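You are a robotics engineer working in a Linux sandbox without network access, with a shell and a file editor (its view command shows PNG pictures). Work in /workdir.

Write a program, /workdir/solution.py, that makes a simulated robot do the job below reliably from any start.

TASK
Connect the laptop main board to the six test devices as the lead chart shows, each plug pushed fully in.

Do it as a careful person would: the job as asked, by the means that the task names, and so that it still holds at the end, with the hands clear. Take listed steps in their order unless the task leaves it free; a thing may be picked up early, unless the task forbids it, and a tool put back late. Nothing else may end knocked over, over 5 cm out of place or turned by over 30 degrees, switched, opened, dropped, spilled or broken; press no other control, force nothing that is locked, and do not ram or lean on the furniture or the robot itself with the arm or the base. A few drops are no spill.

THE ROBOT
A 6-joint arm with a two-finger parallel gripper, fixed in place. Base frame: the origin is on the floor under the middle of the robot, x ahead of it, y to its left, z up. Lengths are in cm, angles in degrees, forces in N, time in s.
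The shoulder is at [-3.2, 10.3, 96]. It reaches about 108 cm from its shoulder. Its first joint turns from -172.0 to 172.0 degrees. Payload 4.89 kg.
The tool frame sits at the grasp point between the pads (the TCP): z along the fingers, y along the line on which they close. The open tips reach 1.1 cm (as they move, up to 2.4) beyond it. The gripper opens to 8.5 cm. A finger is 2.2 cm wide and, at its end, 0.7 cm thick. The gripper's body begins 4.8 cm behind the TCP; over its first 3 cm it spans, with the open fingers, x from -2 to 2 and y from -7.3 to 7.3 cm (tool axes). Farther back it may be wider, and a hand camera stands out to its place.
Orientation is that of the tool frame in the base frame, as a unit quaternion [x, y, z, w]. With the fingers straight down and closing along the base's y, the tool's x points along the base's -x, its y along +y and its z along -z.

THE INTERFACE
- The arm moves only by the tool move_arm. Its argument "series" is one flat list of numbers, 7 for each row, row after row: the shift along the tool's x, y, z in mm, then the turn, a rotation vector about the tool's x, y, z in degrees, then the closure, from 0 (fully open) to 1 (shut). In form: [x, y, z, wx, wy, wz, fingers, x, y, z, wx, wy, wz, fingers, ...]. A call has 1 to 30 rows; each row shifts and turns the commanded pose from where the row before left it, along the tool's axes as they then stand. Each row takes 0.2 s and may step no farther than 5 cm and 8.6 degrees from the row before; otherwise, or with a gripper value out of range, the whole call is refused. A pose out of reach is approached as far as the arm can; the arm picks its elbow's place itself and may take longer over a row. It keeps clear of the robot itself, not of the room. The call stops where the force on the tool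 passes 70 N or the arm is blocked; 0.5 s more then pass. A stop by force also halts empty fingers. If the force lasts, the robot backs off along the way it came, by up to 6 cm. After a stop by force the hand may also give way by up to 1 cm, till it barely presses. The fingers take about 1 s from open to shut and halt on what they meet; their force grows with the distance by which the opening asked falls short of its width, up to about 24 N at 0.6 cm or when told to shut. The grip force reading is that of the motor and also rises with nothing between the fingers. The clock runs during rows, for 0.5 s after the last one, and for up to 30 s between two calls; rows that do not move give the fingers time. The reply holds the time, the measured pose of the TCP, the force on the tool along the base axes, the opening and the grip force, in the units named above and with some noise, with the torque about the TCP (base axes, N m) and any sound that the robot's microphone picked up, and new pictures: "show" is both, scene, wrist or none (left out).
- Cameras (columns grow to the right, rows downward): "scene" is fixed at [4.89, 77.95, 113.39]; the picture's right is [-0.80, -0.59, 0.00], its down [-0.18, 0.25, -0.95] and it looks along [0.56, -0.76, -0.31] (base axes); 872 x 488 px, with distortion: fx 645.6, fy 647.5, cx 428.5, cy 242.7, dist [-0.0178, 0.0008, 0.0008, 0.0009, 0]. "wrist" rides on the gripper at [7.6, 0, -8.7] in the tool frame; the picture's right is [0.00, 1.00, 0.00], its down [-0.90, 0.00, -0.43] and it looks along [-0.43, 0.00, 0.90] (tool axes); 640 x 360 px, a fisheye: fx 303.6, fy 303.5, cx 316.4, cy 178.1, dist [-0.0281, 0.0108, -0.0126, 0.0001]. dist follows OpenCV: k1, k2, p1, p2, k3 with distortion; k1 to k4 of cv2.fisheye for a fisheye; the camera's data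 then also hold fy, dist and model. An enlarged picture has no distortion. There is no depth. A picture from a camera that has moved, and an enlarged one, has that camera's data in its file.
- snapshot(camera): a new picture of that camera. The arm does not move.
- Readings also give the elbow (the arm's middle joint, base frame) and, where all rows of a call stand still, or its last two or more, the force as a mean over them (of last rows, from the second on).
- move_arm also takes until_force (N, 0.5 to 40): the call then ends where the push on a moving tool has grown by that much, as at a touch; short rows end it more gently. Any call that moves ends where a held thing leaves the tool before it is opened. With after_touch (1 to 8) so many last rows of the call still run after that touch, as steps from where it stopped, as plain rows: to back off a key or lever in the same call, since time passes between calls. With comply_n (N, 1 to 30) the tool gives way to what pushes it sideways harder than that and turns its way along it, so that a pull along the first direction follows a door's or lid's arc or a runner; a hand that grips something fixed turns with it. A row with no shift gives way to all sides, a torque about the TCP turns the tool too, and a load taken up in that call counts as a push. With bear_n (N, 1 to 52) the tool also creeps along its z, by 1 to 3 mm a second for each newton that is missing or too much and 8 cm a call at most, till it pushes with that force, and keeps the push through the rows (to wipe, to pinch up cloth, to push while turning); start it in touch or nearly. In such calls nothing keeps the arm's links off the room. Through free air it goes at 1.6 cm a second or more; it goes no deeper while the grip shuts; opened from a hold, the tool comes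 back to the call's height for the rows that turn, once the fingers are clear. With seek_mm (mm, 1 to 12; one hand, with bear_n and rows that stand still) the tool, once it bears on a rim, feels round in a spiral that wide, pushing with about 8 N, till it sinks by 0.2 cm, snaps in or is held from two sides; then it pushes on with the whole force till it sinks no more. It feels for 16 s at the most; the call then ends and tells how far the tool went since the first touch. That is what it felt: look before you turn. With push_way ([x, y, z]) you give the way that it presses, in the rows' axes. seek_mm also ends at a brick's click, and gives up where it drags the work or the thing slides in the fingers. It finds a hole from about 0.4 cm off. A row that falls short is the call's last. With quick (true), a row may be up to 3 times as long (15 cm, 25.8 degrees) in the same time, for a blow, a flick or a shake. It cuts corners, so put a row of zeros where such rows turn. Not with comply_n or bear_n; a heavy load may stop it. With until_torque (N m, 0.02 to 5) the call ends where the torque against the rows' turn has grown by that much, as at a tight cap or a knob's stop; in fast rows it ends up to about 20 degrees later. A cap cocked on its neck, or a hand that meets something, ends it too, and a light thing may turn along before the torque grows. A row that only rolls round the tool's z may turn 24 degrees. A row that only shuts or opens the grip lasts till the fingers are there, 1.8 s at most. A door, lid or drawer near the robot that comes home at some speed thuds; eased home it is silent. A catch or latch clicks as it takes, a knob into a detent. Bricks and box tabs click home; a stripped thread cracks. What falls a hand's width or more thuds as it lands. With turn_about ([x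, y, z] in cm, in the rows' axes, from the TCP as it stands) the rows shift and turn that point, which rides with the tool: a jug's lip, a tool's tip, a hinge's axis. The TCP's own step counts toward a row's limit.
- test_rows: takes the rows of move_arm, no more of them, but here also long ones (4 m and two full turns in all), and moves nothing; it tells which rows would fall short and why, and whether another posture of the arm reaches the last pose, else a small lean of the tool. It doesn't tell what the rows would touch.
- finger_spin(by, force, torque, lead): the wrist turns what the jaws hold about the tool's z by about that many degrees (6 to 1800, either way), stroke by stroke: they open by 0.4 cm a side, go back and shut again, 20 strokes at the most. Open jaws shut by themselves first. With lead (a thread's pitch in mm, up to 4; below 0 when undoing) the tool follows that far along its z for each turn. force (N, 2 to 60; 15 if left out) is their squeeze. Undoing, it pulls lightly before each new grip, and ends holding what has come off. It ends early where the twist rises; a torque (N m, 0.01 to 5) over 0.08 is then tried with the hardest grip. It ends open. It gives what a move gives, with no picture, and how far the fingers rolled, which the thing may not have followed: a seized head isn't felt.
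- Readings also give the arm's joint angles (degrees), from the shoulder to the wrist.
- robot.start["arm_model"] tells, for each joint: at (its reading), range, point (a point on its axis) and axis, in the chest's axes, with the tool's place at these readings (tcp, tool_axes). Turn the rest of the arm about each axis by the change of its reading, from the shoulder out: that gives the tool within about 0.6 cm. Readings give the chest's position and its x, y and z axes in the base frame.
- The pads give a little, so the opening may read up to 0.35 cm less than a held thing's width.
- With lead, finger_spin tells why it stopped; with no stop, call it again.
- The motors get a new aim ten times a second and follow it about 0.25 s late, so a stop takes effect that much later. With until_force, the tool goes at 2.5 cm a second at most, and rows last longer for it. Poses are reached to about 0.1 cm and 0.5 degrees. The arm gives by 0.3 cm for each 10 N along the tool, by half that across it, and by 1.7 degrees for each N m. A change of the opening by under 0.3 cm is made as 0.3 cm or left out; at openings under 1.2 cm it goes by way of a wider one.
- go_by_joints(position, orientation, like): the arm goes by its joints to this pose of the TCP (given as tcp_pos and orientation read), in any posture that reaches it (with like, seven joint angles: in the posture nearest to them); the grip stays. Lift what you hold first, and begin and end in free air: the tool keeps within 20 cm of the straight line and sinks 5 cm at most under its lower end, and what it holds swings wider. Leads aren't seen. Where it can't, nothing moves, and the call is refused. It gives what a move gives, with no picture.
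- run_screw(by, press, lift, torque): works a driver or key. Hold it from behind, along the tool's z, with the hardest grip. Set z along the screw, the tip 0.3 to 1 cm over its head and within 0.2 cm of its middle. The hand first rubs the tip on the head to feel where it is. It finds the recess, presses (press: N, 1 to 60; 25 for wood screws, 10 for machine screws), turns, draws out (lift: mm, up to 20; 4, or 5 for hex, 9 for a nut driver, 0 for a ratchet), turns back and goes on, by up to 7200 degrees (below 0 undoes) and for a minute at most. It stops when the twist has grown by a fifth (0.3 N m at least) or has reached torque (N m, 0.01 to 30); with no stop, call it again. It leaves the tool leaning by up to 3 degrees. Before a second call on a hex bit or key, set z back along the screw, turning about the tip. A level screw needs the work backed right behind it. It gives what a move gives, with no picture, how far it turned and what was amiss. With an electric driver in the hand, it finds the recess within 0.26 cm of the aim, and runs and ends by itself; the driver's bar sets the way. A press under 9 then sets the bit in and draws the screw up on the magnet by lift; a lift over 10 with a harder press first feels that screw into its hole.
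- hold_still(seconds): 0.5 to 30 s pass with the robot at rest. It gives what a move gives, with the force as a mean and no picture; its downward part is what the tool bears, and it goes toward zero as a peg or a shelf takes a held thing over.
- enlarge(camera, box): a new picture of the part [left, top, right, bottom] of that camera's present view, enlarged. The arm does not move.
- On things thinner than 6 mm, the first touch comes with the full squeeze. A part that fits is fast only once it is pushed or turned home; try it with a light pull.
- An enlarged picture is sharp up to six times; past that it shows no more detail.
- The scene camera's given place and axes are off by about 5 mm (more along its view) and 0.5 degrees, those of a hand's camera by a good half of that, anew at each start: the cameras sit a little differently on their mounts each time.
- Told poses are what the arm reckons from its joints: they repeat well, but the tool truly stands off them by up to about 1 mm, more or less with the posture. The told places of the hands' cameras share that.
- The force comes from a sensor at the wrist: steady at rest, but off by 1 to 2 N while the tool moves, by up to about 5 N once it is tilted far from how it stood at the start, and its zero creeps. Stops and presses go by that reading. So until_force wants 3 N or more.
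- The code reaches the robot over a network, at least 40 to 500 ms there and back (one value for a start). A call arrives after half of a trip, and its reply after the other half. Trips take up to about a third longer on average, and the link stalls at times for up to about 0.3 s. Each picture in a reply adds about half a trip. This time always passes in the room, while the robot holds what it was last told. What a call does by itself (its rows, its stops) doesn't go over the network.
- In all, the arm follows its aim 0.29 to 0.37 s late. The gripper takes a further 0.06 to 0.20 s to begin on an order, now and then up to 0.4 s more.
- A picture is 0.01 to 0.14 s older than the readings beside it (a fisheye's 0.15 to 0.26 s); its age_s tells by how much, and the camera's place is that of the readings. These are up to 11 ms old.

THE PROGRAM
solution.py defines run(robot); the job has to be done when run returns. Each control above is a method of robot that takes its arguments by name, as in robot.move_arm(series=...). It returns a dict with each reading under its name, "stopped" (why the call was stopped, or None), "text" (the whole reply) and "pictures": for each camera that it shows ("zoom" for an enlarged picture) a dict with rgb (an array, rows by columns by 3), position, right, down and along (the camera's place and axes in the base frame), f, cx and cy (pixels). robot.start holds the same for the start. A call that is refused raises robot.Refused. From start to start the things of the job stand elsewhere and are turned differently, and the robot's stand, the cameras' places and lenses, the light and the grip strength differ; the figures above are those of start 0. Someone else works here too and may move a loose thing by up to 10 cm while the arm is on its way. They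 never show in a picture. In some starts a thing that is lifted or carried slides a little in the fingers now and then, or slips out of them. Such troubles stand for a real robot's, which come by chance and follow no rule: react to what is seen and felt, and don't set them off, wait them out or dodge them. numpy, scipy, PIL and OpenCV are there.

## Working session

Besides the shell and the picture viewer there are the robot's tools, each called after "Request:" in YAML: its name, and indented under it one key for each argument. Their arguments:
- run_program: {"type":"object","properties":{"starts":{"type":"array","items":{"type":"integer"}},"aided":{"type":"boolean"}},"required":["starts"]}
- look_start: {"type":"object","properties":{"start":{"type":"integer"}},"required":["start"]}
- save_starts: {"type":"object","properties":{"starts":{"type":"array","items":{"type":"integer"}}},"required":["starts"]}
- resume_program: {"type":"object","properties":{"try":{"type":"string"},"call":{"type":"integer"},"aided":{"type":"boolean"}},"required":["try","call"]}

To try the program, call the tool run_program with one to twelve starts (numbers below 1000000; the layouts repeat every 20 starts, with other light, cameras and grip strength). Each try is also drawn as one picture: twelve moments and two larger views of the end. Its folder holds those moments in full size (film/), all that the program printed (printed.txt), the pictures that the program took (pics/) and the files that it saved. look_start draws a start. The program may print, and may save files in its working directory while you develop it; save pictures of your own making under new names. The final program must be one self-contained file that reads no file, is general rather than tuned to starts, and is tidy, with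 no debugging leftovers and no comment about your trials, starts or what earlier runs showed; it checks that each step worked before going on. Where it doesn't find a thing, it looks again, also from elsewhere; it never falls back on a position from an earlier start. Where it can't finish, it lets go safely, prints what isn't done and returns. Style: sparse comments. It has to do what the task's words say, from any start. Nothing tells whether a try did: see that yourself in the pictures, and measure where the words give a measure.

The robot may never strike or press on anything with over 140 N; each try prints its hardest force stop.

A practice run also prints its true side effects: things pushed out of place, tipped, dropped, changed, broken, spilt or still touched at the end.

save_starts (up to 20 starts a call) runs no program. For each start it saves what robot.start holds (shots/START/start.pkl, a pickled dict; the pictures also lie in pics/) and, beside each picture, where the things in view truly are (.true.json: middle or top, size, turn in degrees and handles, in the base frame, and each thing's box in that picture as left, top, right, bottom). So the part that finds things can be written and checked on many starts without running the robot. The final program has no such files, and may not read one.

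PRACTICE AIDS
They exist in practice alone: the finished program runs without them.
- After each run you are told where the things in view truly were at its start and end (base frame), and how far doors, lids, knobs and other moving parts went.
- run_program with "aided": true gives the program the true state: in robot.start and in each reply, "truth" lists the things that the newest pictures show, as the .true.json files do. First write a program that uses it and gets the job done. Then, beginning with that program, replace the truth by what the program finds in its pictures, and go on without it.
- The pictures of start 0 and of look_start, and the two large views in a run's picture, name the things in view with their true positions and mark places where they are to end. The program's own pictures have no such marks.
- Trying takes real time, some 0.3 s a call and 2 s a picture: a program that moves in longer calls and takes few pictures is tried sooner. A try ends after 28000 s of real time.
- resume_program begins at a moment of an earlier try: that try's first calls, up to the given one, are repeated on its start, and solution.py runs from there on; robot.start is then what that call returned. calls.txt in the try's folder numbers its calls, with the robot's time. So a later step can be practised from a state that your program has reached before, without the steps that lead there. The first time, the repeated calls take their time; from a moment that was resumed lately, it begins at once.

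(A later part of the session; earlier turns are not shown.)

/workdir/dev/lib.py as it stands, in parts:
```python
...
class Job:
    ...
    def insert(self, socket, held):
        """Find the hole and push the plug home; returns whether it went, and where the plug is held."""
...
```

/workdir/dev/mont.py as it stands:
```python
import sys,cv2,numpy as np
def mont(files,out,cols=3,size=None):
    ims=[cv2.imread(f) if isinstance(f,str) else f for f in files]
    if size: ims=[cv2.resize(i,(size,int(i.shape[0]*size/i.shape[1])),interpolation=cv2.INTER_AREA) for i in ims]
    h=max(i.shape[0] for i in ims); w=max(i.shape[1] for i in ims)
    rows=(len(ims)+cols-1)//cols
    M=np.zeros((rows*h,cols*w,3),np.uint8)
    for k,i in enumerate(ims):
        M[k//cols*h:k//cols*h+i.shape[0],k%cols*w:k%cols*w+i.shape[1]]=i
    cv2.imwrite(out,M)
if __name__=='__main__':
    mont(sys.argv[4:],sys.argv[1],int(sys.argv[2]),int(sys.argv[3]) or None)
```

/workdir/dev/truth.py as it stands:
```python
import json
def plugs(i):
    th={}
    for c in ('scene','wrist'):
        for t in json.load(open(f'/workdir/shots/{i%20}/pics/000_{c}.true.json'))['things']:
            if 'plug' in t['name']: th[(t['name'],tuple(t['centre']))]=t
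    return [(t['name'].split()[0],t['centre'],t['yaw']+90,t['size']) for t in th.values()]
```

```bash
cd /workdir && cat runs/012_start9/log.txt | grep -v -e '^socket' -e relaxed -e 'snagged? 0.00' | cut -c1-170 | awk '/push/{last=$0; n++; next} {if(n){print last " (" n " steps)"; n=0} print}' | head -230
```

```text
board 0.89 [78.8 17.4 74. ][ 0. -0.  0.] [123. 111.  99.]
mount [-0.11  0.01  0.45] 0.83 [122. 110.  97.] d001_mount
board [79.   17.22 73.95][-0.3 -0.   0. ]
d014_plan
  offer POWER [71.8  27.17 74.5 ][31.7 -0.   0. ] score 0.96 cramped 0.00 buries 0.47
  offer BENCH SUPPLY [67.59 33.99 74.5 ][33.7 -0.   0. ] score 0.99 cramped 0.00 buries 0.00
  offer VIDEO [65.34 24.15 74.5 ][-10.3  -0.    0. ] score 1.00 cramped 0.00 buries 0.00
  offer NETWORK [72.16 20.01 74.5 ][ 7.7 -0.   0. ] score 1.00 cramped 0.00 buries 0.00
  offer USB [67.84 15.44 74.5 ][-8.3 -0.   0. ] score 0.95 cramped 0.00 buries 0.00
  offer TYPE C [69.15 10.23 74.5 ][13.7 -0.   0. ] score 1.00 cramped 0.00 buries 0.00
  offer TEST SPEAKER [70.97  3.77 74.5 ][-4.3 -0.   0. ] score 0.98 cramped 0.00 buries 0.00
===== NETWORK yellow t 41.00
  approach (13, np.float64(-0.0))
inspect [72.16 20.06 74.6 ][ 5.7 -0.   0. ] -> [71.9  20.02 74.62][ 6.5 -1.2  0.4] 1.00 d015_look d016_look
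  room [0.  0.  0.5 0.5] [0. 0. 0. 0. 0. 0. 0. 0.]
  down [ 0.13 -0.02  0.06] [-0.4  1.1  0.4] 2.36
  grip 1.40 34.80 [-0.37  1.19  0.49]
  at grip [ 0.08 -0.   -0.07][ 0.1  1.7 -0.2] 1.00 d017_grip
  in hand [ 0.12 -0.   -0.09][ 0.1  1.6 -0.1] 1.00 d018_hand
    push [0.02 0.03] 0.05 [-16.64  -1.1    1.19] True 1.40 (7 steps)
check NETWORK -0.05 [ 0.05  0.03 -0.02][ 0.1  0.1 -0.1] 0.90 d019_check
d020_plan
  offer POWER [71.9  27.27 74.5 ][31.7 -0.   0. ] score 0.95 cramped 0.00 buries 0.49
  offer BENCH SUPPLY [67.59 34.04 74.5 ][33.7 -0.   0. ] score 0.98 cramped 0.00 buries 0.00
  offer VIDEO [65.24 24.2  74.5 ][-10.3  -0.    0. ] score 1.00 cramped 0.00 buries 0.00
  offer USB [68.04 15.44 74.5 ][-8.3 -0.   0. ] score 0.93 cramped 0.00 buries 0.00
  offer TYPE C [69.11 10.28 74.5 ][13.7 -0.   0. ] score 1.00 cramped 0.00 buries 0.00
  offer TEST SPEAKER [70.82  3.82 74.5 ][-2.3 -0.   0. ] score 0.98 cramped 0.00 buries 0.00
===== VIDEO blue t 77.90
  approach (13, np.float64(0.0))
inspect [65.44 24.15 74.5 ][-10.3  -0.    0. ] -> [65.4  24.16 74.49][-10.7  -1.1   0.4] 1.00 d021_look d022_look
  room [0.09 0.   0.5  0.5 ] [0.09 0.   0.16 0.   0.16 0.   0.28 0.  ]
  down [ 0.05 -0.02 -0.01] [-0.1  1.4  0.5] 3.00
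  grip 2.12 34.60 [-0.72  0.48  4.81]
  at grip [ 0.14 -0.05 -0.11][-0.   3.1  0. ] 0.24 d023_grip
  in hand [ 0.03 -0.    0.12][ 0.1  1.3 -0.1] 0.28 d024_hand
    push [-0.02  0.04] 1.24 [-18.93  -2.38   3.72] False 2.12 (2 steps)
  touch moved it 0.36
  in hand [ 0.07 -0.01 -0.06][-0.1 -3.5  0. ] 0.38 d025_hand
    push [-0.02  0.03] 0.88 [-21.11  -2.45   3.5 ] False 2.08 (3 steps)
  in hand [-0.1   0.08 -0.25][ 0.1 -2.6 -0.1] 0.33 d026_hand
    push [0.04 0.16] 0.90 [-18.93  -1.72   3.58] False 2.08 (3 steps)
  in hand [-0.18  0.15  0.29][ 0.1  7.8 -0.1] 0.52 d027_hand
    push [ 0.03 -0.2 ] 0.87 [-18.44  -1.92   3.24] False 2.08 (3 steps)
  in hand [-0.22  0.01  0.19][ 0.1  4.3 -0.1] 0.30 d028_hand
    push [ 0.16 -0.03] 0.86 [-18.82  -1.43   2.87] False 2.08 (3 steps)
  in hand [-0.14 -0.21 -0.16][-0.1 -3.4  0.1] 0.34 d029_hand
    push [-0.18 -0.02] 0.89 [-18.45  -1.45   3.14] False 2.08 (3 steps)
  in hand [-0.07 -0.13 -0.15][ 0.1  1.8 -0.1] 0.48 d030_hand
    push [0.04 0.35] 0.84 [-20.8   -0.77   2.74] False 2.08 (3 steps)
  in hand [-0.56  0.16  0.16][-0.  -1.9  0. ] 0.31 d031_hand
    push [ 0.05 -0.4 ] 0.89 [-18.77  -1.55   2.63] False 2.08 (3 steps)
  put down [72.03 22.6  74.5 ][-0.3 -0.   0. ]
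d032_plan
  offer POWER [70.6  27.07 74.5 ][29.7 -0.   0. ] score 0.96 cramped 0.00 buries 0.00
  offer BENCH SUPPLY [67.49 33.99 74.5 ][29.7 -0.   0. ] score 0.99 cramped 0.00 buries 0.00
  offer VIDEO [72.18 22.51 74.5 ][ 1.7 -0.   0. ] score 1.00 cramped 0.00 buries 0.00
  offer USB [67.79 15.49 74.5 ][-8.3 -0.   0. ] score 0.94 cramped 0.00 buries 0.00
  offer TYPE C [69.11 10.28 74.5 ][13.7 -0.   0. ] score 1.00 cramped 0.00 buries 0.00
  offer TEST SPEAKER [70.82  3.82 74.5 ][-2.3 -0.   0. ] score 0.97 cramped 0.00 buries 0.00
===== POWER red t 199.90
  approach (13, np.float64(-0.0))
inspect [70.7  27.17 74.5 ][29.7 -0.   0. ] -> [70.61 27.13 74.58][29.1 -1.2 -0. ] 0.73 d033_look d034_look
  room [0.  0.  0.5 0.5] [0. 0. 0. 0. 0. 0. 0. 0.]
  down [-0.09  0.03  0.01] [-0.3  1.3 -0.4] 2.12
  grip 1.08 34.30 [-0.15  1.2  -0.05]
  at grip [-0.16 -0.06 -0.03][-0.   8.4  0. ] 0.55 d035_grip
  in hand [-0.25  0.    0.02][-0.  10.5  0. ] 0.55 d036_hand
  snagged? 0.01
    push [-0.02  0.03] 0.15 [-19.39  -2.3    2.13] True 1.08 (6 steps)
check POWER 0.09 [-0.09 -0.02 -0.01][-0.1  0.1 -0. ] 0.59 d037_check
d038_plan
  offer BENCH SUPPLY [70.11 36.93 74.5 ][55.7 -0.   0. ] score 0.97 cramped 0.00 buries 0.00
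  offer VIDEO [72.08 22.51 74.5 ][ 1.7 -0.   0. ] score 1.00 cramped 0.00 buries 0.00
  offer USB [67.79 15.49 74.5 ][-6.3 -0.   0. ] score 0.95 cramped 0.00 buries 0.00
  offer TYPE C [69.11 10.33 74.5 ][15.7 -0.   0. ] score 1.00 cramped 0.00 buries 0.00
  offer TEST SPEAKER [71.02  3.82 74.5 ][-4.3 -0.   0. ] score 0.99 cramped 0.00 buries 0.00
===== USB white t 241.30
  approach (13, np.float64(0.0))
inspect [67.99 15.49 74.4 ][-8.3 -0.   0. ] -> [67.89 15.51 74.42][-7.5 -0.6  0.2] 1.00 d039_look d040_look
  room [0.  0.  0.5 0.5] [0. 0. 0. 0. 0. 0. 0. 0.]
  down [-0.    0.    0.06] [-0.6  1.1  0.1] 2.60
  grip 1.59 34.80 [-0.47  1.07  0.1 ]
  at grip [ 0.15 -0.   -0.11][ 0.2  1.3 -0.2] 1.00 d041_grip
  in hand [0.06 0.05 0.  ][-0.   0.4 -0.1] 1.00 d042_hand
    push [ 0.02 -0.03] 0.01 [-18.25  -1.06   1.45] True 1.59 (6 steps)
check USB -0.02 [ 0.02  0.02 -0.01][-0.  -0.  -0.2] 0.97 d043_check
d044_plan
  offer BENCH SUPPLY [70.11 36.93 74.5 ][53.7 -0.   0. ] score 0.97 cramped 0.00 buries 0.00
  offer VIDEO [72.03 22.52 74.5 ][ 1.7 -0.   0. ] score 1.00 cramped 0.00 buries 0.00
  offer TYPE C [69.11 10.33 74.5 ][15.7 -0.   0. ] score 1.00 cramped 0.00 buries 0.00
  offer TEST SPEAKER [71.02  3.82 74.5 ][-4.3 -0.   0. ] score 0.99 cramped 0.00 buries 0.00
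===== TYPE C orange t 279.80
  approach (13, np.float64(-0.0))
inspect [69.41 10.38 74.35][15.7 -0.   0. ] -> [69.17 10.28 74.37][14.  -0.4  1.1] 0.99 d045_look d046_look
  room [0.  0.  0.5 0.5] [0. 0. 0. 0. 0. 0. 0. 0.]
  down [0.05 0.02 0.02] [0.  1.5 0.6] 2.28
  grip 1.28 35.10 [-0.08  1.29  0.52]
  at grip [ 0.07  0.02 -0.04][-0.1  0.   0.2] 1.00 d047_grip
  in hand [ 0.07 -0.01 -0.05][-0.1  0.   0.2] 1.00 d048_hand
    push [0.   0.05] -0.01 [-16.19  -0.47   1.41] True 1.28 (5 steps)
check TYPE C -0.07 [ 0.07 -0.01 -0.01][-0.1 -0.   0.1] 0.88 d049_check
d050_plan
  offer BENCH SUPPLY [70.11 36.93 74.5 ][53.7 -0.   0. ] score 0.97 cramped 0.00 buries 0.00
  offer VIDEO [72.03 22.52 74.5 ][ 1.7 -0.   0. ] score 1.00 cramped 0.00 buries 0.00
  offer TEST SPEAKER [71.02  3.82 74.5 ][-4.3 -0.   0. ] score 0.99 cramped 0.00 buries 0.00
===== VIDEO blue t 314.40
  approach (13, np.float64(-0.0))
inspect [72.18 22.51 74.5 ][-0.3 -0.   0. ] -> [72.06 22.49 74.51][ 1.4 -0.9 -0.6] 1.00 d051_look d052_look
  room [0.  0.  0.5 0.5] [0. 0. 0. 0. 0. 0. 0. 0.]
  down [-0.07 -0.01  0.  ] [-0.1  1.1 -0.2] 3.00
  grip 2.00 35.00 [-0.19  1.11  0.34]
  at grip [ 0.05  0.   -0.03][ 0.1  0.9 -0.1] 1.00 d053_grip
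  in hand [ 0.12 -0.   -0.07][ 0.1  1.8 -0.1] 1.00 d054_hand
    push [0.01 0.01] -0.04 [-17.7   -1.3    2.11] True 2.00 (6 steps)
check VIDEO -0.06 [ 0.06 -0.01 -0.  ][-0.   0.  -0.1] 0.97 d055_check
d056_plan
  offer BENCH SUPPLY [70.11 36.93 74.5 ][53.7 -0.   0. ] score 0.97 cramped 0.00 buries 0.00
  offer TEST SPEAKER [70.92  3.82 74.5 ][-4.3 -0.   0. ] score 0.98 cramped 0.00 buries 0.00
===== BENCH SUPPLY red t 353.10
  approach (13, np.float64(-0.0))
inspect [70.16 37.08 74.5 ][53.7 -0.   0. ] -> [69.98 36.84 74.65][53.3 -1.5 -0. ] 0.75 d057_look d058_look
  room [0.  0.  0.5 0.5] [0. 0. 0. 0. 0. 0. 0. 0.]
  down [ 0.03 -0.05  0.05] [0.2 1.  0.7] 2.08
  grip 1.12 34.20 [0.27 1.23 0.77]
  at grip [-0.13  0.04 -0.04][-0.   6.5  0. ] 0.50 d059_grip
  in hand [ 0.01  0.01 -0.1 ][-0.   0.7  0. ] 0.88 d060_hand
    push [-0.03  0.17] 0.14 [-19.76  -3.36   3.25] True 1.12 (6 steps)
check BENCH SUPPLY 0.02 [-0.02  0.   -0.  ][-0.  0.  0.] 0.60 d061_check
d062_plan
  offer TEST SPEAKER [70.87  3.82 74.5 ][-2.3 -0.   0. ] score 0.98 cramped 0.00 buries 0.00
===== TEST SPEAKER green t 395.90
  approach (13, np.float64(0.0))
inspect [71.32  3.77 74.4 ][-2.3 -0.   0. ] -> [71.08  3.79 74.42][-2.6 -1.8 -0. ] 0.95 d063_look d064_look
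  room [0.  0.  0.5 0.5] [0. 0. 0. 0. 0. 0. 0. 0.]
  down [ 0.01 -0.06  0.02] [-0.2  1.1  0. ] 1.80
  grip 0.92 35.30 [-0.07  0.93 -0.02]
  at grip [-0.07 -0.    0.01][0.  2.8 0. ] 1.00 d065_grip
  in hand [-0.01  0.01  0.04][0.  1.4 0. ] 1.00 d066_hand
    push [-0.   -0.06] 0.01 [-19.43  -0.44   2.87] True 0.88 (7 steps)
check TEST SPEAKER 0.08 [-0.08  0.03 -0.01][ 0.  -0.1 -0. ] 0.79 d067_check
d068_plan
d069_plan
  offer TEST MONITOR [69.25 44.03 74.5 ][ 7.7 -0.   0. ] score 1.00 cramped 0.00 buries 0.00
  offer NETWORK HUB [68.15 52.49 74.5 ][ 7.7 -0.   0. ] score 1.00 cramped 0.00 buries 0.00
===== TEST MONITOR blue t 443.70
  approach (13, np.float64(-0.0))
inspect [69.5  44.08 74.5 ][ 7.7 -0.   0. ] -> [69.36 44.03 74.52][ 7.  -0.9 -0.6] 1.00 d070_look d071_look
  room [0.  0.  0.5 0.5] [0. 0. 0. 0. 0. 0. 0. 0.]
  down [-0.05  0.02 -0.02] [0.4 0.8 0.1] 3.00
  grip 2.00 34.90 [0.12 0.97 0.35]
  at grip [ 0.09  0.01 -0.04][ 0.1  1.2 -0.1] 1.00 d072_grip
  in hand [ 0.18 -0.01 -0.13][ 0.1  2.2 -0.2] 1.00 d073_hand
    push [ 0.03 -0.05] -0.16 [-18.5   -1.81   1.81] True 2.00 (6 steps)
check TEST MONITOR -0.06 [ 0.06  0.06 -0.01][ 0.  -0.9 -0.1] 0.97 d074_check
d075_plan
  offer NETWORK HUB [68.05 52.49 74.5 ][ 9.7 -0.   0. ] score 1.00 cramped 0.00 buries 0.00
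===== NETWORK HUB yellow t 485.90
  approach (13, np.float64(-0.0))
inspect [68.25 52.44 74.6 ][ 7.7 -0.   0. ] -> [68.16 52.41 74.58][ 6.6 -1.   1.1] 1.00 d076_look d077_look
  room [0.  0.  0.5 0.5] [0. 0. 0. 0. 0. 0. 0. 0.]
  down [0.   0.07 0.04] [-0.2  0.9 -0.3] 2.40
  grip 1.40 34.50 [-0.19  0.99 -0.22]
  at grip [ 0.04  0.02 -0.01][-0.   0.6  0. ] 1.00 d078_grip
  in hand [ 0.2   0.02 -0.12][ 0.   2.7 -0. ] 1.00 d079_hand
    push [ 0.03 -0.08] -0.18 [-21.8   -1.86   1.48] True 1.40 (9 steps)
check NETWORK HUB -0.08 [ 0.08 -0.01 -0.04][ 0.  -0.7 -0.1] 0.95 d080_check
d081_plan
  offer DISK DOCK [ 63.5  -16.89  74.5 ][-8.3 -0.   0. ] score 0.93 cramped 0.00 buries 0.00
  offer LOAD TESTER [74.29 -9.25 74.5 ][-2.3 -0.   0. ] score 1.00 cramped 0.65 buries 2.00
  offer AUDIO [75.45 -8.01 74.5 ][-8.3 -0.   0. ] score 0.97 cramped 0.79 buries 0.00
===== AUDIO green t 532.60
  approach (13, np.float64(0.0))
inspect [75.6  -8.01 74.4 ][-8.3 -0.   0. ] -> [75.5  -7.98 74.49][-7.1 -3.   0. ] 0.92 d082_look d083_look
  room [ 0.95 -0.45  0.5   0.25] [0.   1.24 0.   1.   0.   1.24 0.   0.88]
STOP stopped in row 4: the force on the tool changed by as much as was asked; the commanded pose now lies on the row's line, as far along as the tool got [74.46 -7.7  77.
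  down [-0.1   0.03  0.75] [0.5 0.2 0.7] 1.88
d084_plan
  offer DISK DOCK [ 63.5  -16.89  74.5 ][-8.3 -0.   0. ] score 0.93 cramped 0.00 buries 0.00
  offer LOAD TESTER [74.19 -9.2  74.5 ][-0.3 -0.   0. ] score 1.00 cramped 0.60 buries 2.00
  offer AUDIO [75.3 -8.  74.5][-8.3 -0.   0. ] score 0.97 cramped 0.84 buries 0.00
===== DISK DOCK white t 545.30
  approach (13, np.float64(0.0))
inspect [ 63.8  -16.89  74.4 ][-8.3 -0.   0. ] -> [ 63.59 -16.83  74.47][-7.5 -0.7  0.5] 1.00 d085_look d086_look
  room [0.  0.  0.5 0.5] [0. 0. 0. 0. 0. 0. 0. 0.]
  down [0.   0.04 0.01] [-0.1  1.1  0.1] 2.60
  grip 1.59 34.80 [-0.02  1.12  0.01]
  at grip [ 0.11 -0.02 -0.11][ 0.   1.  -0.1] 1.00 d087_grip
  in hand [ 0.17  0.02 -0.18][ 0.1  1.4 -0.1] 1.00 d088_hand
    push [-0.   -0.08] -0.22 [-16.67   1.22   2.48] True 1.59 (6 steps)
check DISK DOCK -0.12 [ 0.12 -0.03 -0.01][ 0.1 -1.1 -0.1] 0.97 d089_check
d090_plan
  offer LOAD TESTER [74.29 -9.25 74.5 ][-2.3 -0.   0. ] score 1.00 cramped 0.64 buries 2.00
  offer AUDIO [75.35 -8.   74.5 ][-8.3 -0.   0. ] score 0.98 cramped 0.81 buries 0.00
===== AUDIO green t 589.30
  approach (13, np.float64(0.0))
inspect [75.65 -8.01 74.4 ][-8.3 -0.   0. ] -> [75.51 -7.98 74.45][-7.3 -2.1  0. ] 0.91 d091_look d092_look
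  room [ 0.99 -0.45  0.5   0.25] [0.   1.26 0.   0.99 0.   1.27 0.   0.92]
STOP stopped in row 5: the force on the tool changed by as much as was asked; the commanded pose now lies on the row's line, as far along as the tool got [74.39 -7.68 77.
  down [-0.14  0.05  0.74] [0.3 0.9 0.6] 1.88
d093_plan
  offer LOAD TESTER [74.29 -9.2  74.5 ][-0.3 -0.   0. ] score 1.00 cramped 0.61 buries 2.00
  offer AUDIO [75.45 -8.01 74.5 ][-8.3 -0.   0. ] score 0.97 cramped 0.82 buries 0.00
===== LOAD TESTER orange t 601.80
  approach (13, np.float64(-0.0))
inspect [74.39 -9.25 74.35][-4.3 -0.   0. ] -> [74.27 -9.25 74.36][-1.6 -1.4  1. ] 1.00 d094_look d095_look
  room [ 1.25 -0.45  0.25  0.5 ] [1.37 0.   1.35 0.   1.22 0.   1.18 0.  ]
STOP stopped in row 4: the force on the tool changed by as much as was asked; the commanded pose now lies on the row's line, as far along as the tool got [73.17 -9.3  77.
  down [-0.06  0.05  0.53] [0.2 1.3 0.3] 2.28
d096_plan
  offer LOAD TESTER [74.19 -9.2  74.5 ][-0.3 -0.   0. ] score 1.00 cramped 0.58 buries 2.00
  offer AUDIO [75.55 -8.11 74.5 ][-8.3 -0.   0. ] score 0.98 cramped 0.74 buries 0.00
===== LOAD TESTER orange t 613.80
  approach (13, np.float64(-0.0))
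inspect [74.49 -9.25 74.35][-0.3 -0.   0. ] -> [74.29 -9.26 74.36][-1.7 -1.2  0.5] 1.00 d097_look d098_look
  room [ 1.27 -0.45  0.25  0.5 ] [1.35 0.   1.45 0.   1.26 0.   1.2  0.  ]
STOP stopped in row 4: the force on the tool changed by as much as was asked; the commanded pose now lies on the row's line, as far along as the tool got [73.23 -9.38 77.
  down [-0.01 -0.02  0.52] [0.1 1.5 0.2] 2.28
d099_plan
  offer LOAD TESTER [74.19 -9.25 74.5 ][-2.3 -0.   0. ] score 1.00 cramped 0.57 buries 2.00
  offer AUDIO [75.45 -8.16 74.5 ][-10.3  -0.    0. ] score 0.97 cramped 0.78 buries 0.00
d100_plan
  offer LOAD TESTER [76.96 11.19 74.5 ][-2.3 -0.   0. ] score 0.59 cramped 0.00 buries 0.00
  offer AUDIO [69.89 -1.57 74.5 ][-172.3   -0.     0. ] score 0.57 cramped 0.00 buries 0.00
===== AUDIO green t 628.80
  approach None
d101_plan
  offer LOAD TESTER [77.01 11.19 74.5 ][-2.3 -0.   0. ] score 0.58 cramped 0.00 buries 0.00
  offer AUDIO [69.39 -1.77 74.5 ][-168.3   -0.     0. ] score 0.58 cramped 0.00 buries 0.00
===== AUDIO green t 630.60
```

```bash
cd /workdir && python3 dev/mont.py v/a.png 2 800 runs/012_start9/d014_plan.jpg runs/012_start9/d068_plan.jpg runs/012_start9/d081_plan.jpg runs/012_start9/d022_look.jpg; ls shots/9 shots/9/pics 2>/dev/null; python3 - <<'E'
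import sys; sys.path.insert(0,'dev')
from truth import *
for i in (9,):
    print(plugs(i))
E
```

```text
shots/9:
pics
start.pkl

shots/9/pics:
000_scene.json
000_scene.png
000_scene.true.json
000_wrist.json
000_wrist.png
000_wrist.true.json
[('red', [71.9, 27.3, 74.5], 32.0, [1.1, 1.1, 4.6]), ('red', [67.7, 34.0, 74.5], 32.0, [1.1, 1.1, 4.6]), ('blue', [65.4, 24.2, 74.5], -11.0, [2.0, 1.1, 4.5]), ('blue', [69.3, 44.1, 74.5], -11.0, [2.0, 1.1, 4.5]), ('yellow', [72.2, 20.0, 74.6], 7.0, [1.4, 1.3, 4.9]), ('yellow', [68.4, 52.4, 74.6], 7.0, [1.4, 1.3, 4.9]), ('white', [68.0, 15.5, 74.4], -8.0, [1.6, 0.9, 4.5]), ('white', [63.7, -16.8, 74.4], -8.0, [1.6, 0.9, 4.5]), ('orange', [69.1, 10.2, 74.4], 14.0, [1.3, 0.8, 4.2]), ('orange', [74.1, -9.4, 74.4], 14.0, [1.3, 0.8, 4.2])]
```

View /workdir/v/a.png

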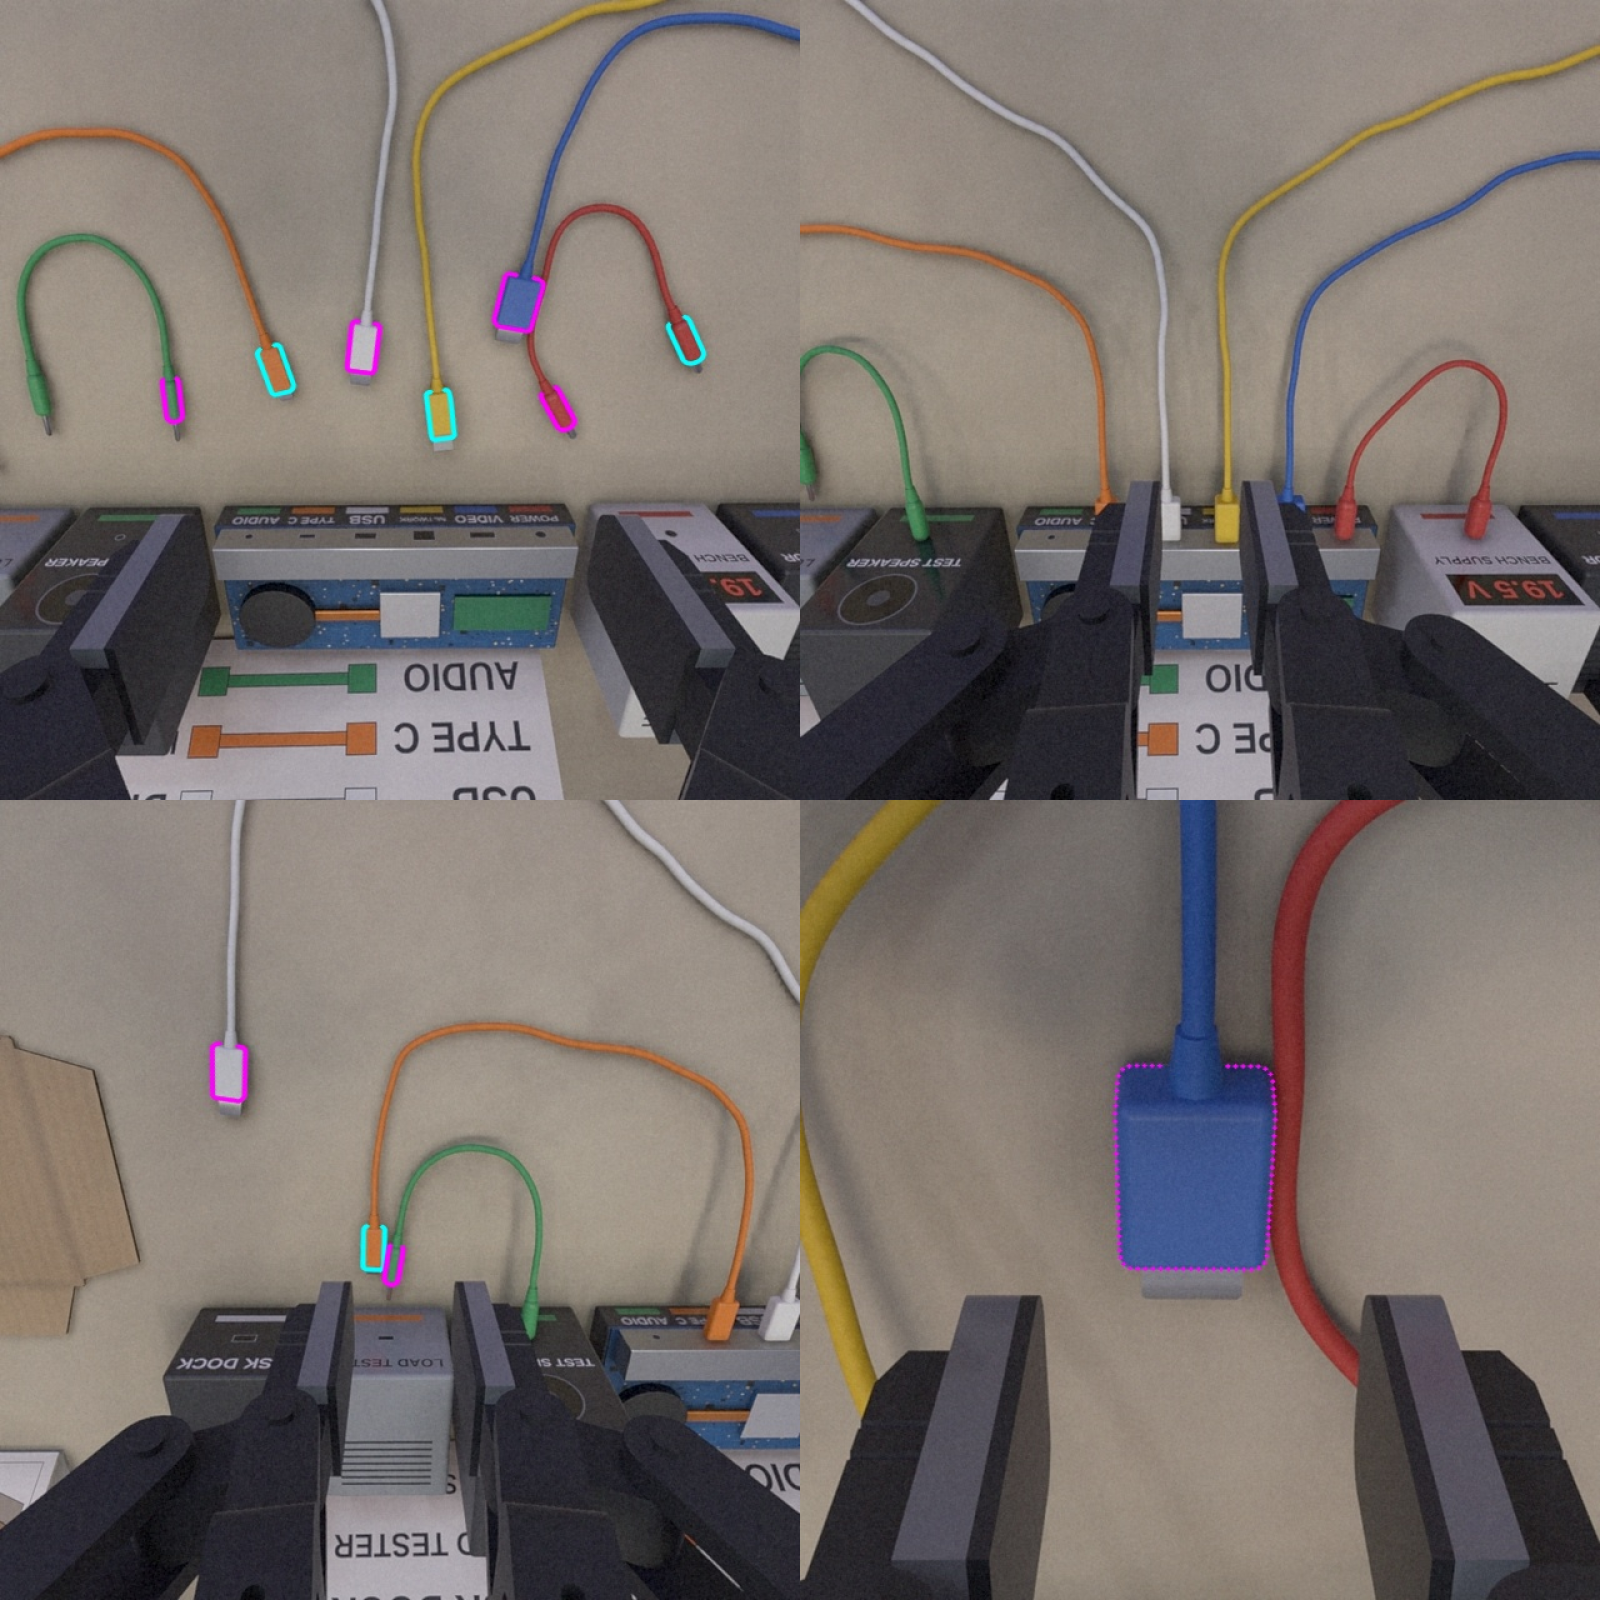

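```bash
cd /workdir && for s in 0 2 15 16 17; do echo "=== $s"; grep -e '=====' -e 'at grip' -e 'in hand' -e '  grip' -e STOP -e check runs/012_start$s/log.txt | awk '/=====/{printf "\n%s %s %s|",$2,$3,$4; next} /  grip/{printf " w%s |",$2; next} /at grip/{sub(/ *at grip /,""); sub(/d[0-9]+_grip/,""); printf " %s|",$0; next} /in hand/{sub(/ *in hand /,""); sub(/d[0-9]+_hand/,""); printf " %s|",$0; next} /check/{printf " chk %s %s",$(NF-1),""; next} {printf " STOP"}' | sed 's/  */ /g' | cut -c1-220; echo; done; grep -n "time\|move_arm" runs/012_start9/calls.txt | sed -n '1,3p'; grep -n " 53[0-9]\.\| 52[5-9]\." runs/012_start9/calls.txt | cut -c1-150
```

```text
=== 0

POWER red t| w1.11 | [ 0.03 0.01 -0.07][-0. 0. -0.] 0.89 | [ 0.06 0. -0.05][ 0. -0.2 -0. ] 1.00 | chk 0.86 
VIDEO blue t| w2.01 | [0.01 0. 0.03][ 0.1 0.3 -0.2] 1.00 | [0.04 0.01 0.03][ 0.1 0.4 -0.2] 1.00 | chk 0.96 
NETWORK yellow t| w1.41 | [-0.03 0.01 0.02][ 0. 0.1 -0.1] 1.00 | [-0. -0. -0.02][ 0.1 0.4 -0.2] 1.00 | chk 0.92 
USB white t| w1.59 | [-0.11 0. 0.2 ][ 0.1 -1.4 -0.1] 1.00 | [-0.05 0.02 0.18][-0. -0.9 -0. ] 1.00 | chk 0.92 
TYPE C orange| w1.32 | [ 0.12 -0.01 -0.11][ 0.1 1.6 -0.1] 1.00 | [ 0.04 0.01 -0.08][ 0.1 0.7 -0.2] 1.00 | chk 0.89 
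AUDIO green t| w0.87 | [-0.06 -0.01 0.02][ 0. 6.9 -0. ] 1.00 | [-0.15 -0.01 0.03][-0. 8.2 -0. ] 1.00 | chk 0.86 
BENCH SUPPLY red| w1.08 | [ 0.02 0. -0.09][-0. 0.8 0. ] 0.87 | [-0.15 0.01 0.02][ 0. 1.2 -0. ] 0.47 | chk 0.58 
TEST MONITOR blue| w2.01 | [-0.01 0.01 0.06][ 0.2 -0. -0.3] 1.00 | [ 0. -0.01 0.01][ 0.2 3. -0.2] 1.00 | chk 0.96 
NETWORK HUB yellow| w1.41 | [ 0.04 -0.01 0. ][ 0.1 0.2 -0.2] 1.00 | [ 0.08 0.02 -0.08][ 0.1 1.4 -0.2] 1.00 | chk 0.91 
DISK DOCK white| w1.59 | [ 0.01 -0.01 -0.01][ 0.3 0.5 -0.4] 1.00 | [ 0.05 -0.01 -0.02][ 0.2 0.5 -0.3] 1.00 | chk 0.94 
LOAD TESTER orange| w1.32 | [-0. -0. -0.][-0. 1.1 -0.1] 1.00 | [0.01 0. 0.03][-0. 0.7 -0. ] 1.00 | chk 0.65 
TEST SPEAKER green| w0.87 | [-0.11 0.03 -0.02][0. 3.6 0. ] 0.67 | [-0.05 -0. -0.04][-0. 0.2 -0. ] 1.00 | chk 0.83 

=== 2

VIDEO blue t| w1.99 | [-0.06 0.01 -0.01][-0.2 2.3 0.2] 1.00 | [-0. 0. -0.04][-0.2 2.8 0.2] 1.00 | chk 0.96 
TYPE C orange| w1.27 | [ 0.07 0. -0.06][-0.1 1.6 0.3] 0.96 | [ 0.03 0.02 -0.02][-0. 1.5 0.1] 1.00 | chk 0.89 
NETWORK yellow t| w1.40 | [ 0.08 0.02 -0.05][-0.2 1.3 0.2] 1.00 | [-0.03 -0.01 0.06][-0.1 0. 0.2] 1.00 | chk 0.90 
AUDIO green t| w0.92 | [-0.06 0. -0.03][ 0. 1.6 -0. ] 0.71 | [-0.18 -0.01 -0.03][-0. 7.8 -0. ] 0.55 | chk 0.86 
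BENCH SUPPLY red| w1.08 | [ 0.06 -0. -0.11][0.1 0.9 0. ] 0.86 | [-0.63 -0.06 0.16][ 0. 17.2 -0. ] 0.39 | chk 0.64 
DISK DOCK white| w1.60 | [-0.07 -0.01 0.05][-0.3 -0.2 0.3] 1.00 | [-0.05 0.01 0.05][-0.1 0.1 0.3] 0.86 | chk 0.99 
TEST SPEAKER green| w0.92 | [0. 0. 0.][-0. -0. -0.] 0.00 | STOP
TEST SPEAKER green| w0.92 | [-0.01 0.04 0.02][ 0. 0.7 -0. ] 1.00 | [-0.08 0.02 0.01][0. 3.1 0. ] 1.00 | chk 0.91 
POWER red t| w1.08 | [-0.31 0. 0.03][ 0. 4.2 -0. ] 1.00 | [-0.23 -0.02 0.04][ 0. -2.8 -0. ] 0.67 | chk 0.57 
TEST MONITOR blue| w1.99 | [-0.03 -0.01 -0.02][-0.3 0.6 0.3] 1.00 | [ 0.01 0.03 -0.04][-0.2 0.7 0.3] 1.00 | chk 0.97 
NETWORK HUB yellow| w1.40 | [0.02 0.01 0.03][-0.2 1.3 0.2] 0.99 | [-0. -0.01 0.07][-0.2 1.2 0.2] 1.00 | chk 0.94 
LOAD TESTER orange| w1.32 | [ 0.13 0.02 -0.14][-0.2 2.2 0.1] 0.89 | [ 0.09 0.02 -0.1 ][-0.1 1.9 0.1] 1.00 | chk 0.96 

=== 15

POWER red t| w1.08 | [ 0.06 0.02 -0.02][ 0.1 0.4 -0. ] 0.89 | [ 0.06 0.03 -0.05][-0. 0.8 0. ] 1.00 | chk 0.57 
NETWORK yellow t| w1.40 | [ 0.04 0.01 -0.06][ 0. 1.6 -0. ] 1.00 | [ 0.04 -0.02 -0.06][ 0. 1.4 -0.1] 1.00 | chk 0.89 
VIDEO blue t| w2.00 | [ 0.08 0.01 -0.02][ 0.1 1.3 -0.2] 1.00 | [ 0.25 0.01 -0.11][ 0.1 2.7 -0.2] 1.00 | chk 0.97 
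USB white t| w1.60 | [ 0.04 0.03 -0.03][ 0.1 1.3 -0.2] 1.00 | [ 0.04 -0. -0.01][ 0.1 1. -0.2] 1.00 | chk 0.97 
TYPE C orange| w1.28 | [ 0.1 0.03 -0.07][ 0. 1.6 -0.1] 0.95 | [ 0.09 0.02 -0.04][ 0.1 1.4 -0.1] 1.00 | chk 0.85 
AUDIO green t| w0.92 | [-0.13 0.03 0.01][ 0. 6. -0.] 0.60 | [-0.15 -0. 0. ][-0. 6.6 -0. ] 0.60 | chk 0.86 
BENCH SUPPLY red| w1.12 | [-0.02 -0.06 -0.06][ 0. 3.1 -0. ] 0.70 | [-0.15 -0.03 0. ][ 0. 6.5 -0. ] 0.55 | chk 0.56 
TEST MONITOR blue| w2.00 | [ 0.09 0.03 -0.04][ 0.2 0.9 -0.2] 1.00 | [ 0.01 0.01 -0.01][ 0.2 0.5 -0.2] 1.00 | chk 0.96 
NETWORK HUB yellow| w1.40 | [ 0.09 0.03 -0.11][-0. 1.1 -0.2] 1.00 | [ 0. 0. -0.06][ 0. 0.2 -0.1] 1.00 | chk 0.92 
DISK DOCK white| w1.60 | [ 0.04 0.02 -0.02][-0. 0.8 -0. ] 1.00 | [0.04 0.01 0.02][-0. 0.5 -0. ] 0.98 | chk 0.98 
LOAD TESTER orange| w1.31 | [0. 0. 0.03][ 0.2 0.3 -0.4] 1.00 | [-0.02 -0.01 0.04][ 0.1 0.4 -0.4] 1.00 | chk 0.74 
TEST SPEAKER green| w0.92 | [ 0.01 0.01 -0.05][-0. -2.1 -0. ] 1.00 | [-0.03 0.01 -0.03][-0. -0.1 -0. ] 1.00 | chk 0.84 

=== 16

NETWORK yellow t| w1.41 | [0.06 0.05 0.03][ 0.2 0.7 -0.2] 0.98 | [0.09 0.06 0.01][ 0.1 0.6 -0.2] 0.97 | chk 0.90 
AUDIO green t| w0.92 | [-0.09 0.02 0.03][0. 4.7 0. ] 0.86 | [-0.09 0.02 0.02][ 0. 5.3 -0. ] 0.50 | chk 0.87 
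TYPE C orange| w1.28 | [ 0.15 0.05 -0.12][-0.1 2.2 0.2] 0.95 | [ 0.09 0.04 -0.04][-0.2 1.5 0.2] 1.00 | chk 0.79 
USB white t| w1.61 | [ 0.11 0.03 -0.01][-0.3 1.2 0.4] 1.00 | [-0. 0.03 -0.05][-0.1 -0.4 0.2] 0.80 | chk 0.98 
POWER red t| w1.08 | [-0.05 0.13 0.02][ 0.1 3.3 -0. ] 0.73 | [-0.05 0.02 0.1 ][ 0. -0.8 -0. ] 0.40 | chk 0.61 
VIDEO blue t| w2.00 | [ 0.1 0.04 -0.05][-0.1 2. 0.2] 0.96 | [ 0.02 0.03 -0.02][-0.2 1.7 0.3] 1.00 | chk 0.96 
BENCH SUPPLY red| w1.12 | [-0.12 0.1 -0.03][-0. 5.9 0. ] 0.36 | [-0.09 0.02 0.03][ 0. 1.4 -0. ] 0.38 | chk 0.60 
TEST MONITOR blue| w2.00 | [ 0.04 0.04 -0.01][-0.2 1.5 0.2] 1.00 | [0.07 0.04 0. ][-0.2 2. 0.1] 0.99 | chk 0.98 
NETWORK HUB yellow| w1.41 | [ 0.12 0.05 -0.02][-0.1 0.5 0.1] 0.92 | [ 0.13 0.05 -0.03][-0.1 1.3 0.1] 0.98 | chk 0.95 
DISK DOCK white| w1.61 | [0.02 0.06 0.07][-0. 0.5 0. ] 1.00 | [0.01 0.03 0.06][ 0. 0.4 -0. ] 0.66 | chk 0.99 
LOAD TESTER orange| w1.32 | [ 0.1 0.04 -0.09][ 0. 0.8 -0. ] 0.89 | [ 0.15 0.04 -0.17][-0. 1.5 -0. ] 1.00 | chk 1.00 
TEST SPEAKER green| w0.92 | [-0.13 0.04 0. ][0. 5.7 0. ] 1.00 | [-0.06 0.03 -0.02][0. 1.6 0. ] 1.00 | chk 0.92 

=== 17

POWER red t| w1.08 | [-0.11 -0.01 0.03][-0. 6.4 0. ] 0.33 | [ 0.04 0. -0.04][-0. 1.3 0. ] 1.00 | chk 0.56 
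TYPE C orange| w1.32 | [-0.01 -0.01 0.01][ 0.1 0.8 -0.2] 0.96 | [-0.01 0.03 0.02][ 0. 0.6 -0.2] 1.00 | chk 0.90 
AUDIO green t| w0.92 | [ 0.04 -0.02 0.03][-0. -0.6 0. ] 1.00 | [-0.12 -0.04 0.02][-0. 6.3 -0. ] 0.67 | chk 0.88 
NETWORK yellow t| w1.40 | [ 0.07 -0.01 -0.14][-0.3 0.8 0.4] 1.00 | [ 0.08 0.02 -0.14][-0.2 0.6 0.3] 1.00 | chk 0.91 
USB white t| w1.59 | [ 0.04 -0. -0.04][-0. 0.9 0. ] 1.00 | [ 0.16 0. -0.11][ 0.1 2.1 -0. ] 1.00 | chk 0.96 
VIDEO blue t| w2.00 | [ 0.05 -0.03 -0.06][ 0. 1.1 -0.1] 1.00 | [ 0.13 0. -0.1 ][-0. 1.6 -0. ] 1.00 | chk 0.96 
BENCH SUPPLY red| w1.11 | [ 0. 0.02 -0.14][-0. 2.3 0. ] 0.64 | [-0.15 -0.03 -0.02][-0. 3.7 -0. ] 0.38 | chk 0.57 
TEST MONITOR blue| w2.00 | [ 0.12 -0. -0.1 ][-0. 1.3 0. ] 1.00 | [ 0.14 0.02 -0.12][-0. 1.5 0. ] 1.00 | chk 0.97 
NETWORK HUB yellow| w1.40 | [ 0.12 -0.04 -0.04][ 0. 2.3 -0. ] 1.00 | [0.03 0.01 0.03][-0. 1.4 -0. ] 1.00 | chk 0.94 
DISK DOCK white| w1.59 | [ 0.08 -0.01 -0.03][ 0.2 1. -0.2] 1.00 | [ 0.13 -0. -0.06][ 0.1 1.3 -0.1] 0.87 | chk 0.96 
LOAD TESTER orange| w1.27 | [ 0.08 -0.04 0. ][-0. 1. -0.1] 0.95 | [ 0.15 -0.01 -0.05][ 0. 1.8 -0. ] 1.00 | chk 0.95 
TEST SPEAKER green| w0.92 | [-0.03 0. 0. ][-0. 0.9 -0. ] 1.00 | [-0.06 -0.02 -0. ][-0. 2.1 -0. ] 1.00 | chk 0.86 

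1:1 2.4 s move_arm
3:3 5.8 s move_arm
5:5 8.2 s move_arm
400:400 526.4 s move_arm
401:401 528.0 s move_arm
402:402 528.1 s enlarge
403:403 532.6 s move_arm
404:404 532.7 s enlarge
405:405 533.3 s test_rows
406:406 535.5 s move_arm
407:407 535.6 s enlarge
408:408 537.2 s move_arm
409:409 537.4 s enlarge
410:410 539.9 s move_arm
```

```bash
cd /workdir && grep -n -A22 '===== TEST SPEAKER' runs/012_start2/log.txt | cut -c1-260 | head -40; python3 dev/mont.py v/a.png 3 530 $(ls runs/012_start2/*_grip.jpg | sed -n '5p;7p') $(ls runs/012_start2/*_hand.jpg | sed -n '5p') $(ls runs/012_start17/*_grip.jpg | sed -n '1p') $(ls runs/012_start16/*_hand.jpg | sed -n '5p;7p')
```

```text
166:===== TEST SPEAKER green t 326.90
167-  approach (20, np.float64(-20.0))
168-inspect [72.26 -4.57 74.5 ][32.1 -0.   0. ] -> [71.85 -4.76 74.65][35.8 -1.7  0.1] 0.91 d060_look d061_look
169-  down [ 0.07 -0.02 -0.02] [-1.7 -3.3  3.2] 3.44
170-  grip 0.92 25.70 [-3.4  -0.43  2.84]
171-  at grip [0. 0. 0.][-0. -0. -0.] 0.00 d062_grip
172-  put down [ 67.17 -10.63  74.5 ][ 0.1 -0.   0. ]
173-STOP stopped in row 2: the force on the tool changed by as much as was asked; the commanded pose now lies on the row's line, as far along as the tool got [ 66.29 -10.57  76.73] [0.4 0.4 1.7]
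174-d063_plan
175-  offer TEST SPEAKER [ 67.27 -10.93  74.6 ][-29.9  -0.    0. ] score 0.97 cramped 0.00 buries 0.00
176:===== TEST SPEAKER green t 350.10
177-  approach (13, np.float64(0.0))
178-inspect [ 67.52 -11.08  74.5 ][-27.9  -0.    0. ] -> [ 67.42 -11.01  74.59][-27.6  -1.8   0. ] 0.89 d064_look d065_look
179-  room [0.  0.  0.5 0.5] [0. 0. 0. 0. 0. 0. 0. 0.]
180-  down [0.04 0.01 0.06] [-0.1  0.4  1.3] 1.88
181-  grip 0.92 25.60 [-0.35  0.5   1.56]
182-  at grip [-0.01  0.04  0.02][ 0.   0.7 -0. ] 1.00 d066_grip
183-  snagged? 0.00
184-  in hand [-0.08  0.02  0.01][0.  3.1 0. ] 1.00 d067_hand
185-  snagged? 0.00
186-    push [-0.01 -0.05] 1.24 [-1.29 -0.1  -1.19] False 0.92
187-    push [-0.03 -0.13] 0.97 [-4.26 -0.01 -1.94] False 0.92
188-    push [-0.03 -0.12] 0.61 [-5.91 -0.06 -0.86] False 0.92
189-    push [-0.01 -0.12] 0.46 [-11.85  -0.4    0.35] False 0.92
190-    push [-0.04 -0.1 ] 0.12 [-11.42   0.5    0.12] True 0.92
191-    push [-0.01 -0.07] -0.03 [-11.98   0.52   0.63] True 0.92
192-    push [-0.01 -0.07] -0.03 [-18.84   0.39   1.87] True 0.92
193-    relaxed [ 1.57  0.88 -1.34] -0.02
194-check TEST SPEAKER 0.06 [-0.06  0.   -0.01][ 0.1 -0.  -0. ] 0.91 d068_check
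195-d069_plan
196-d070_plan
197-  offer POWER [71.73 30.43 74.6 ][-7.9 -0.   0. ] score 0.96 cramped 0.00 buries 0.00
198-  offer TEST MONITOR [65.27 32.92 74.6 ][-1.9 -0.   0. ] score 0.99 cramped 0.17 buries 0.00
```

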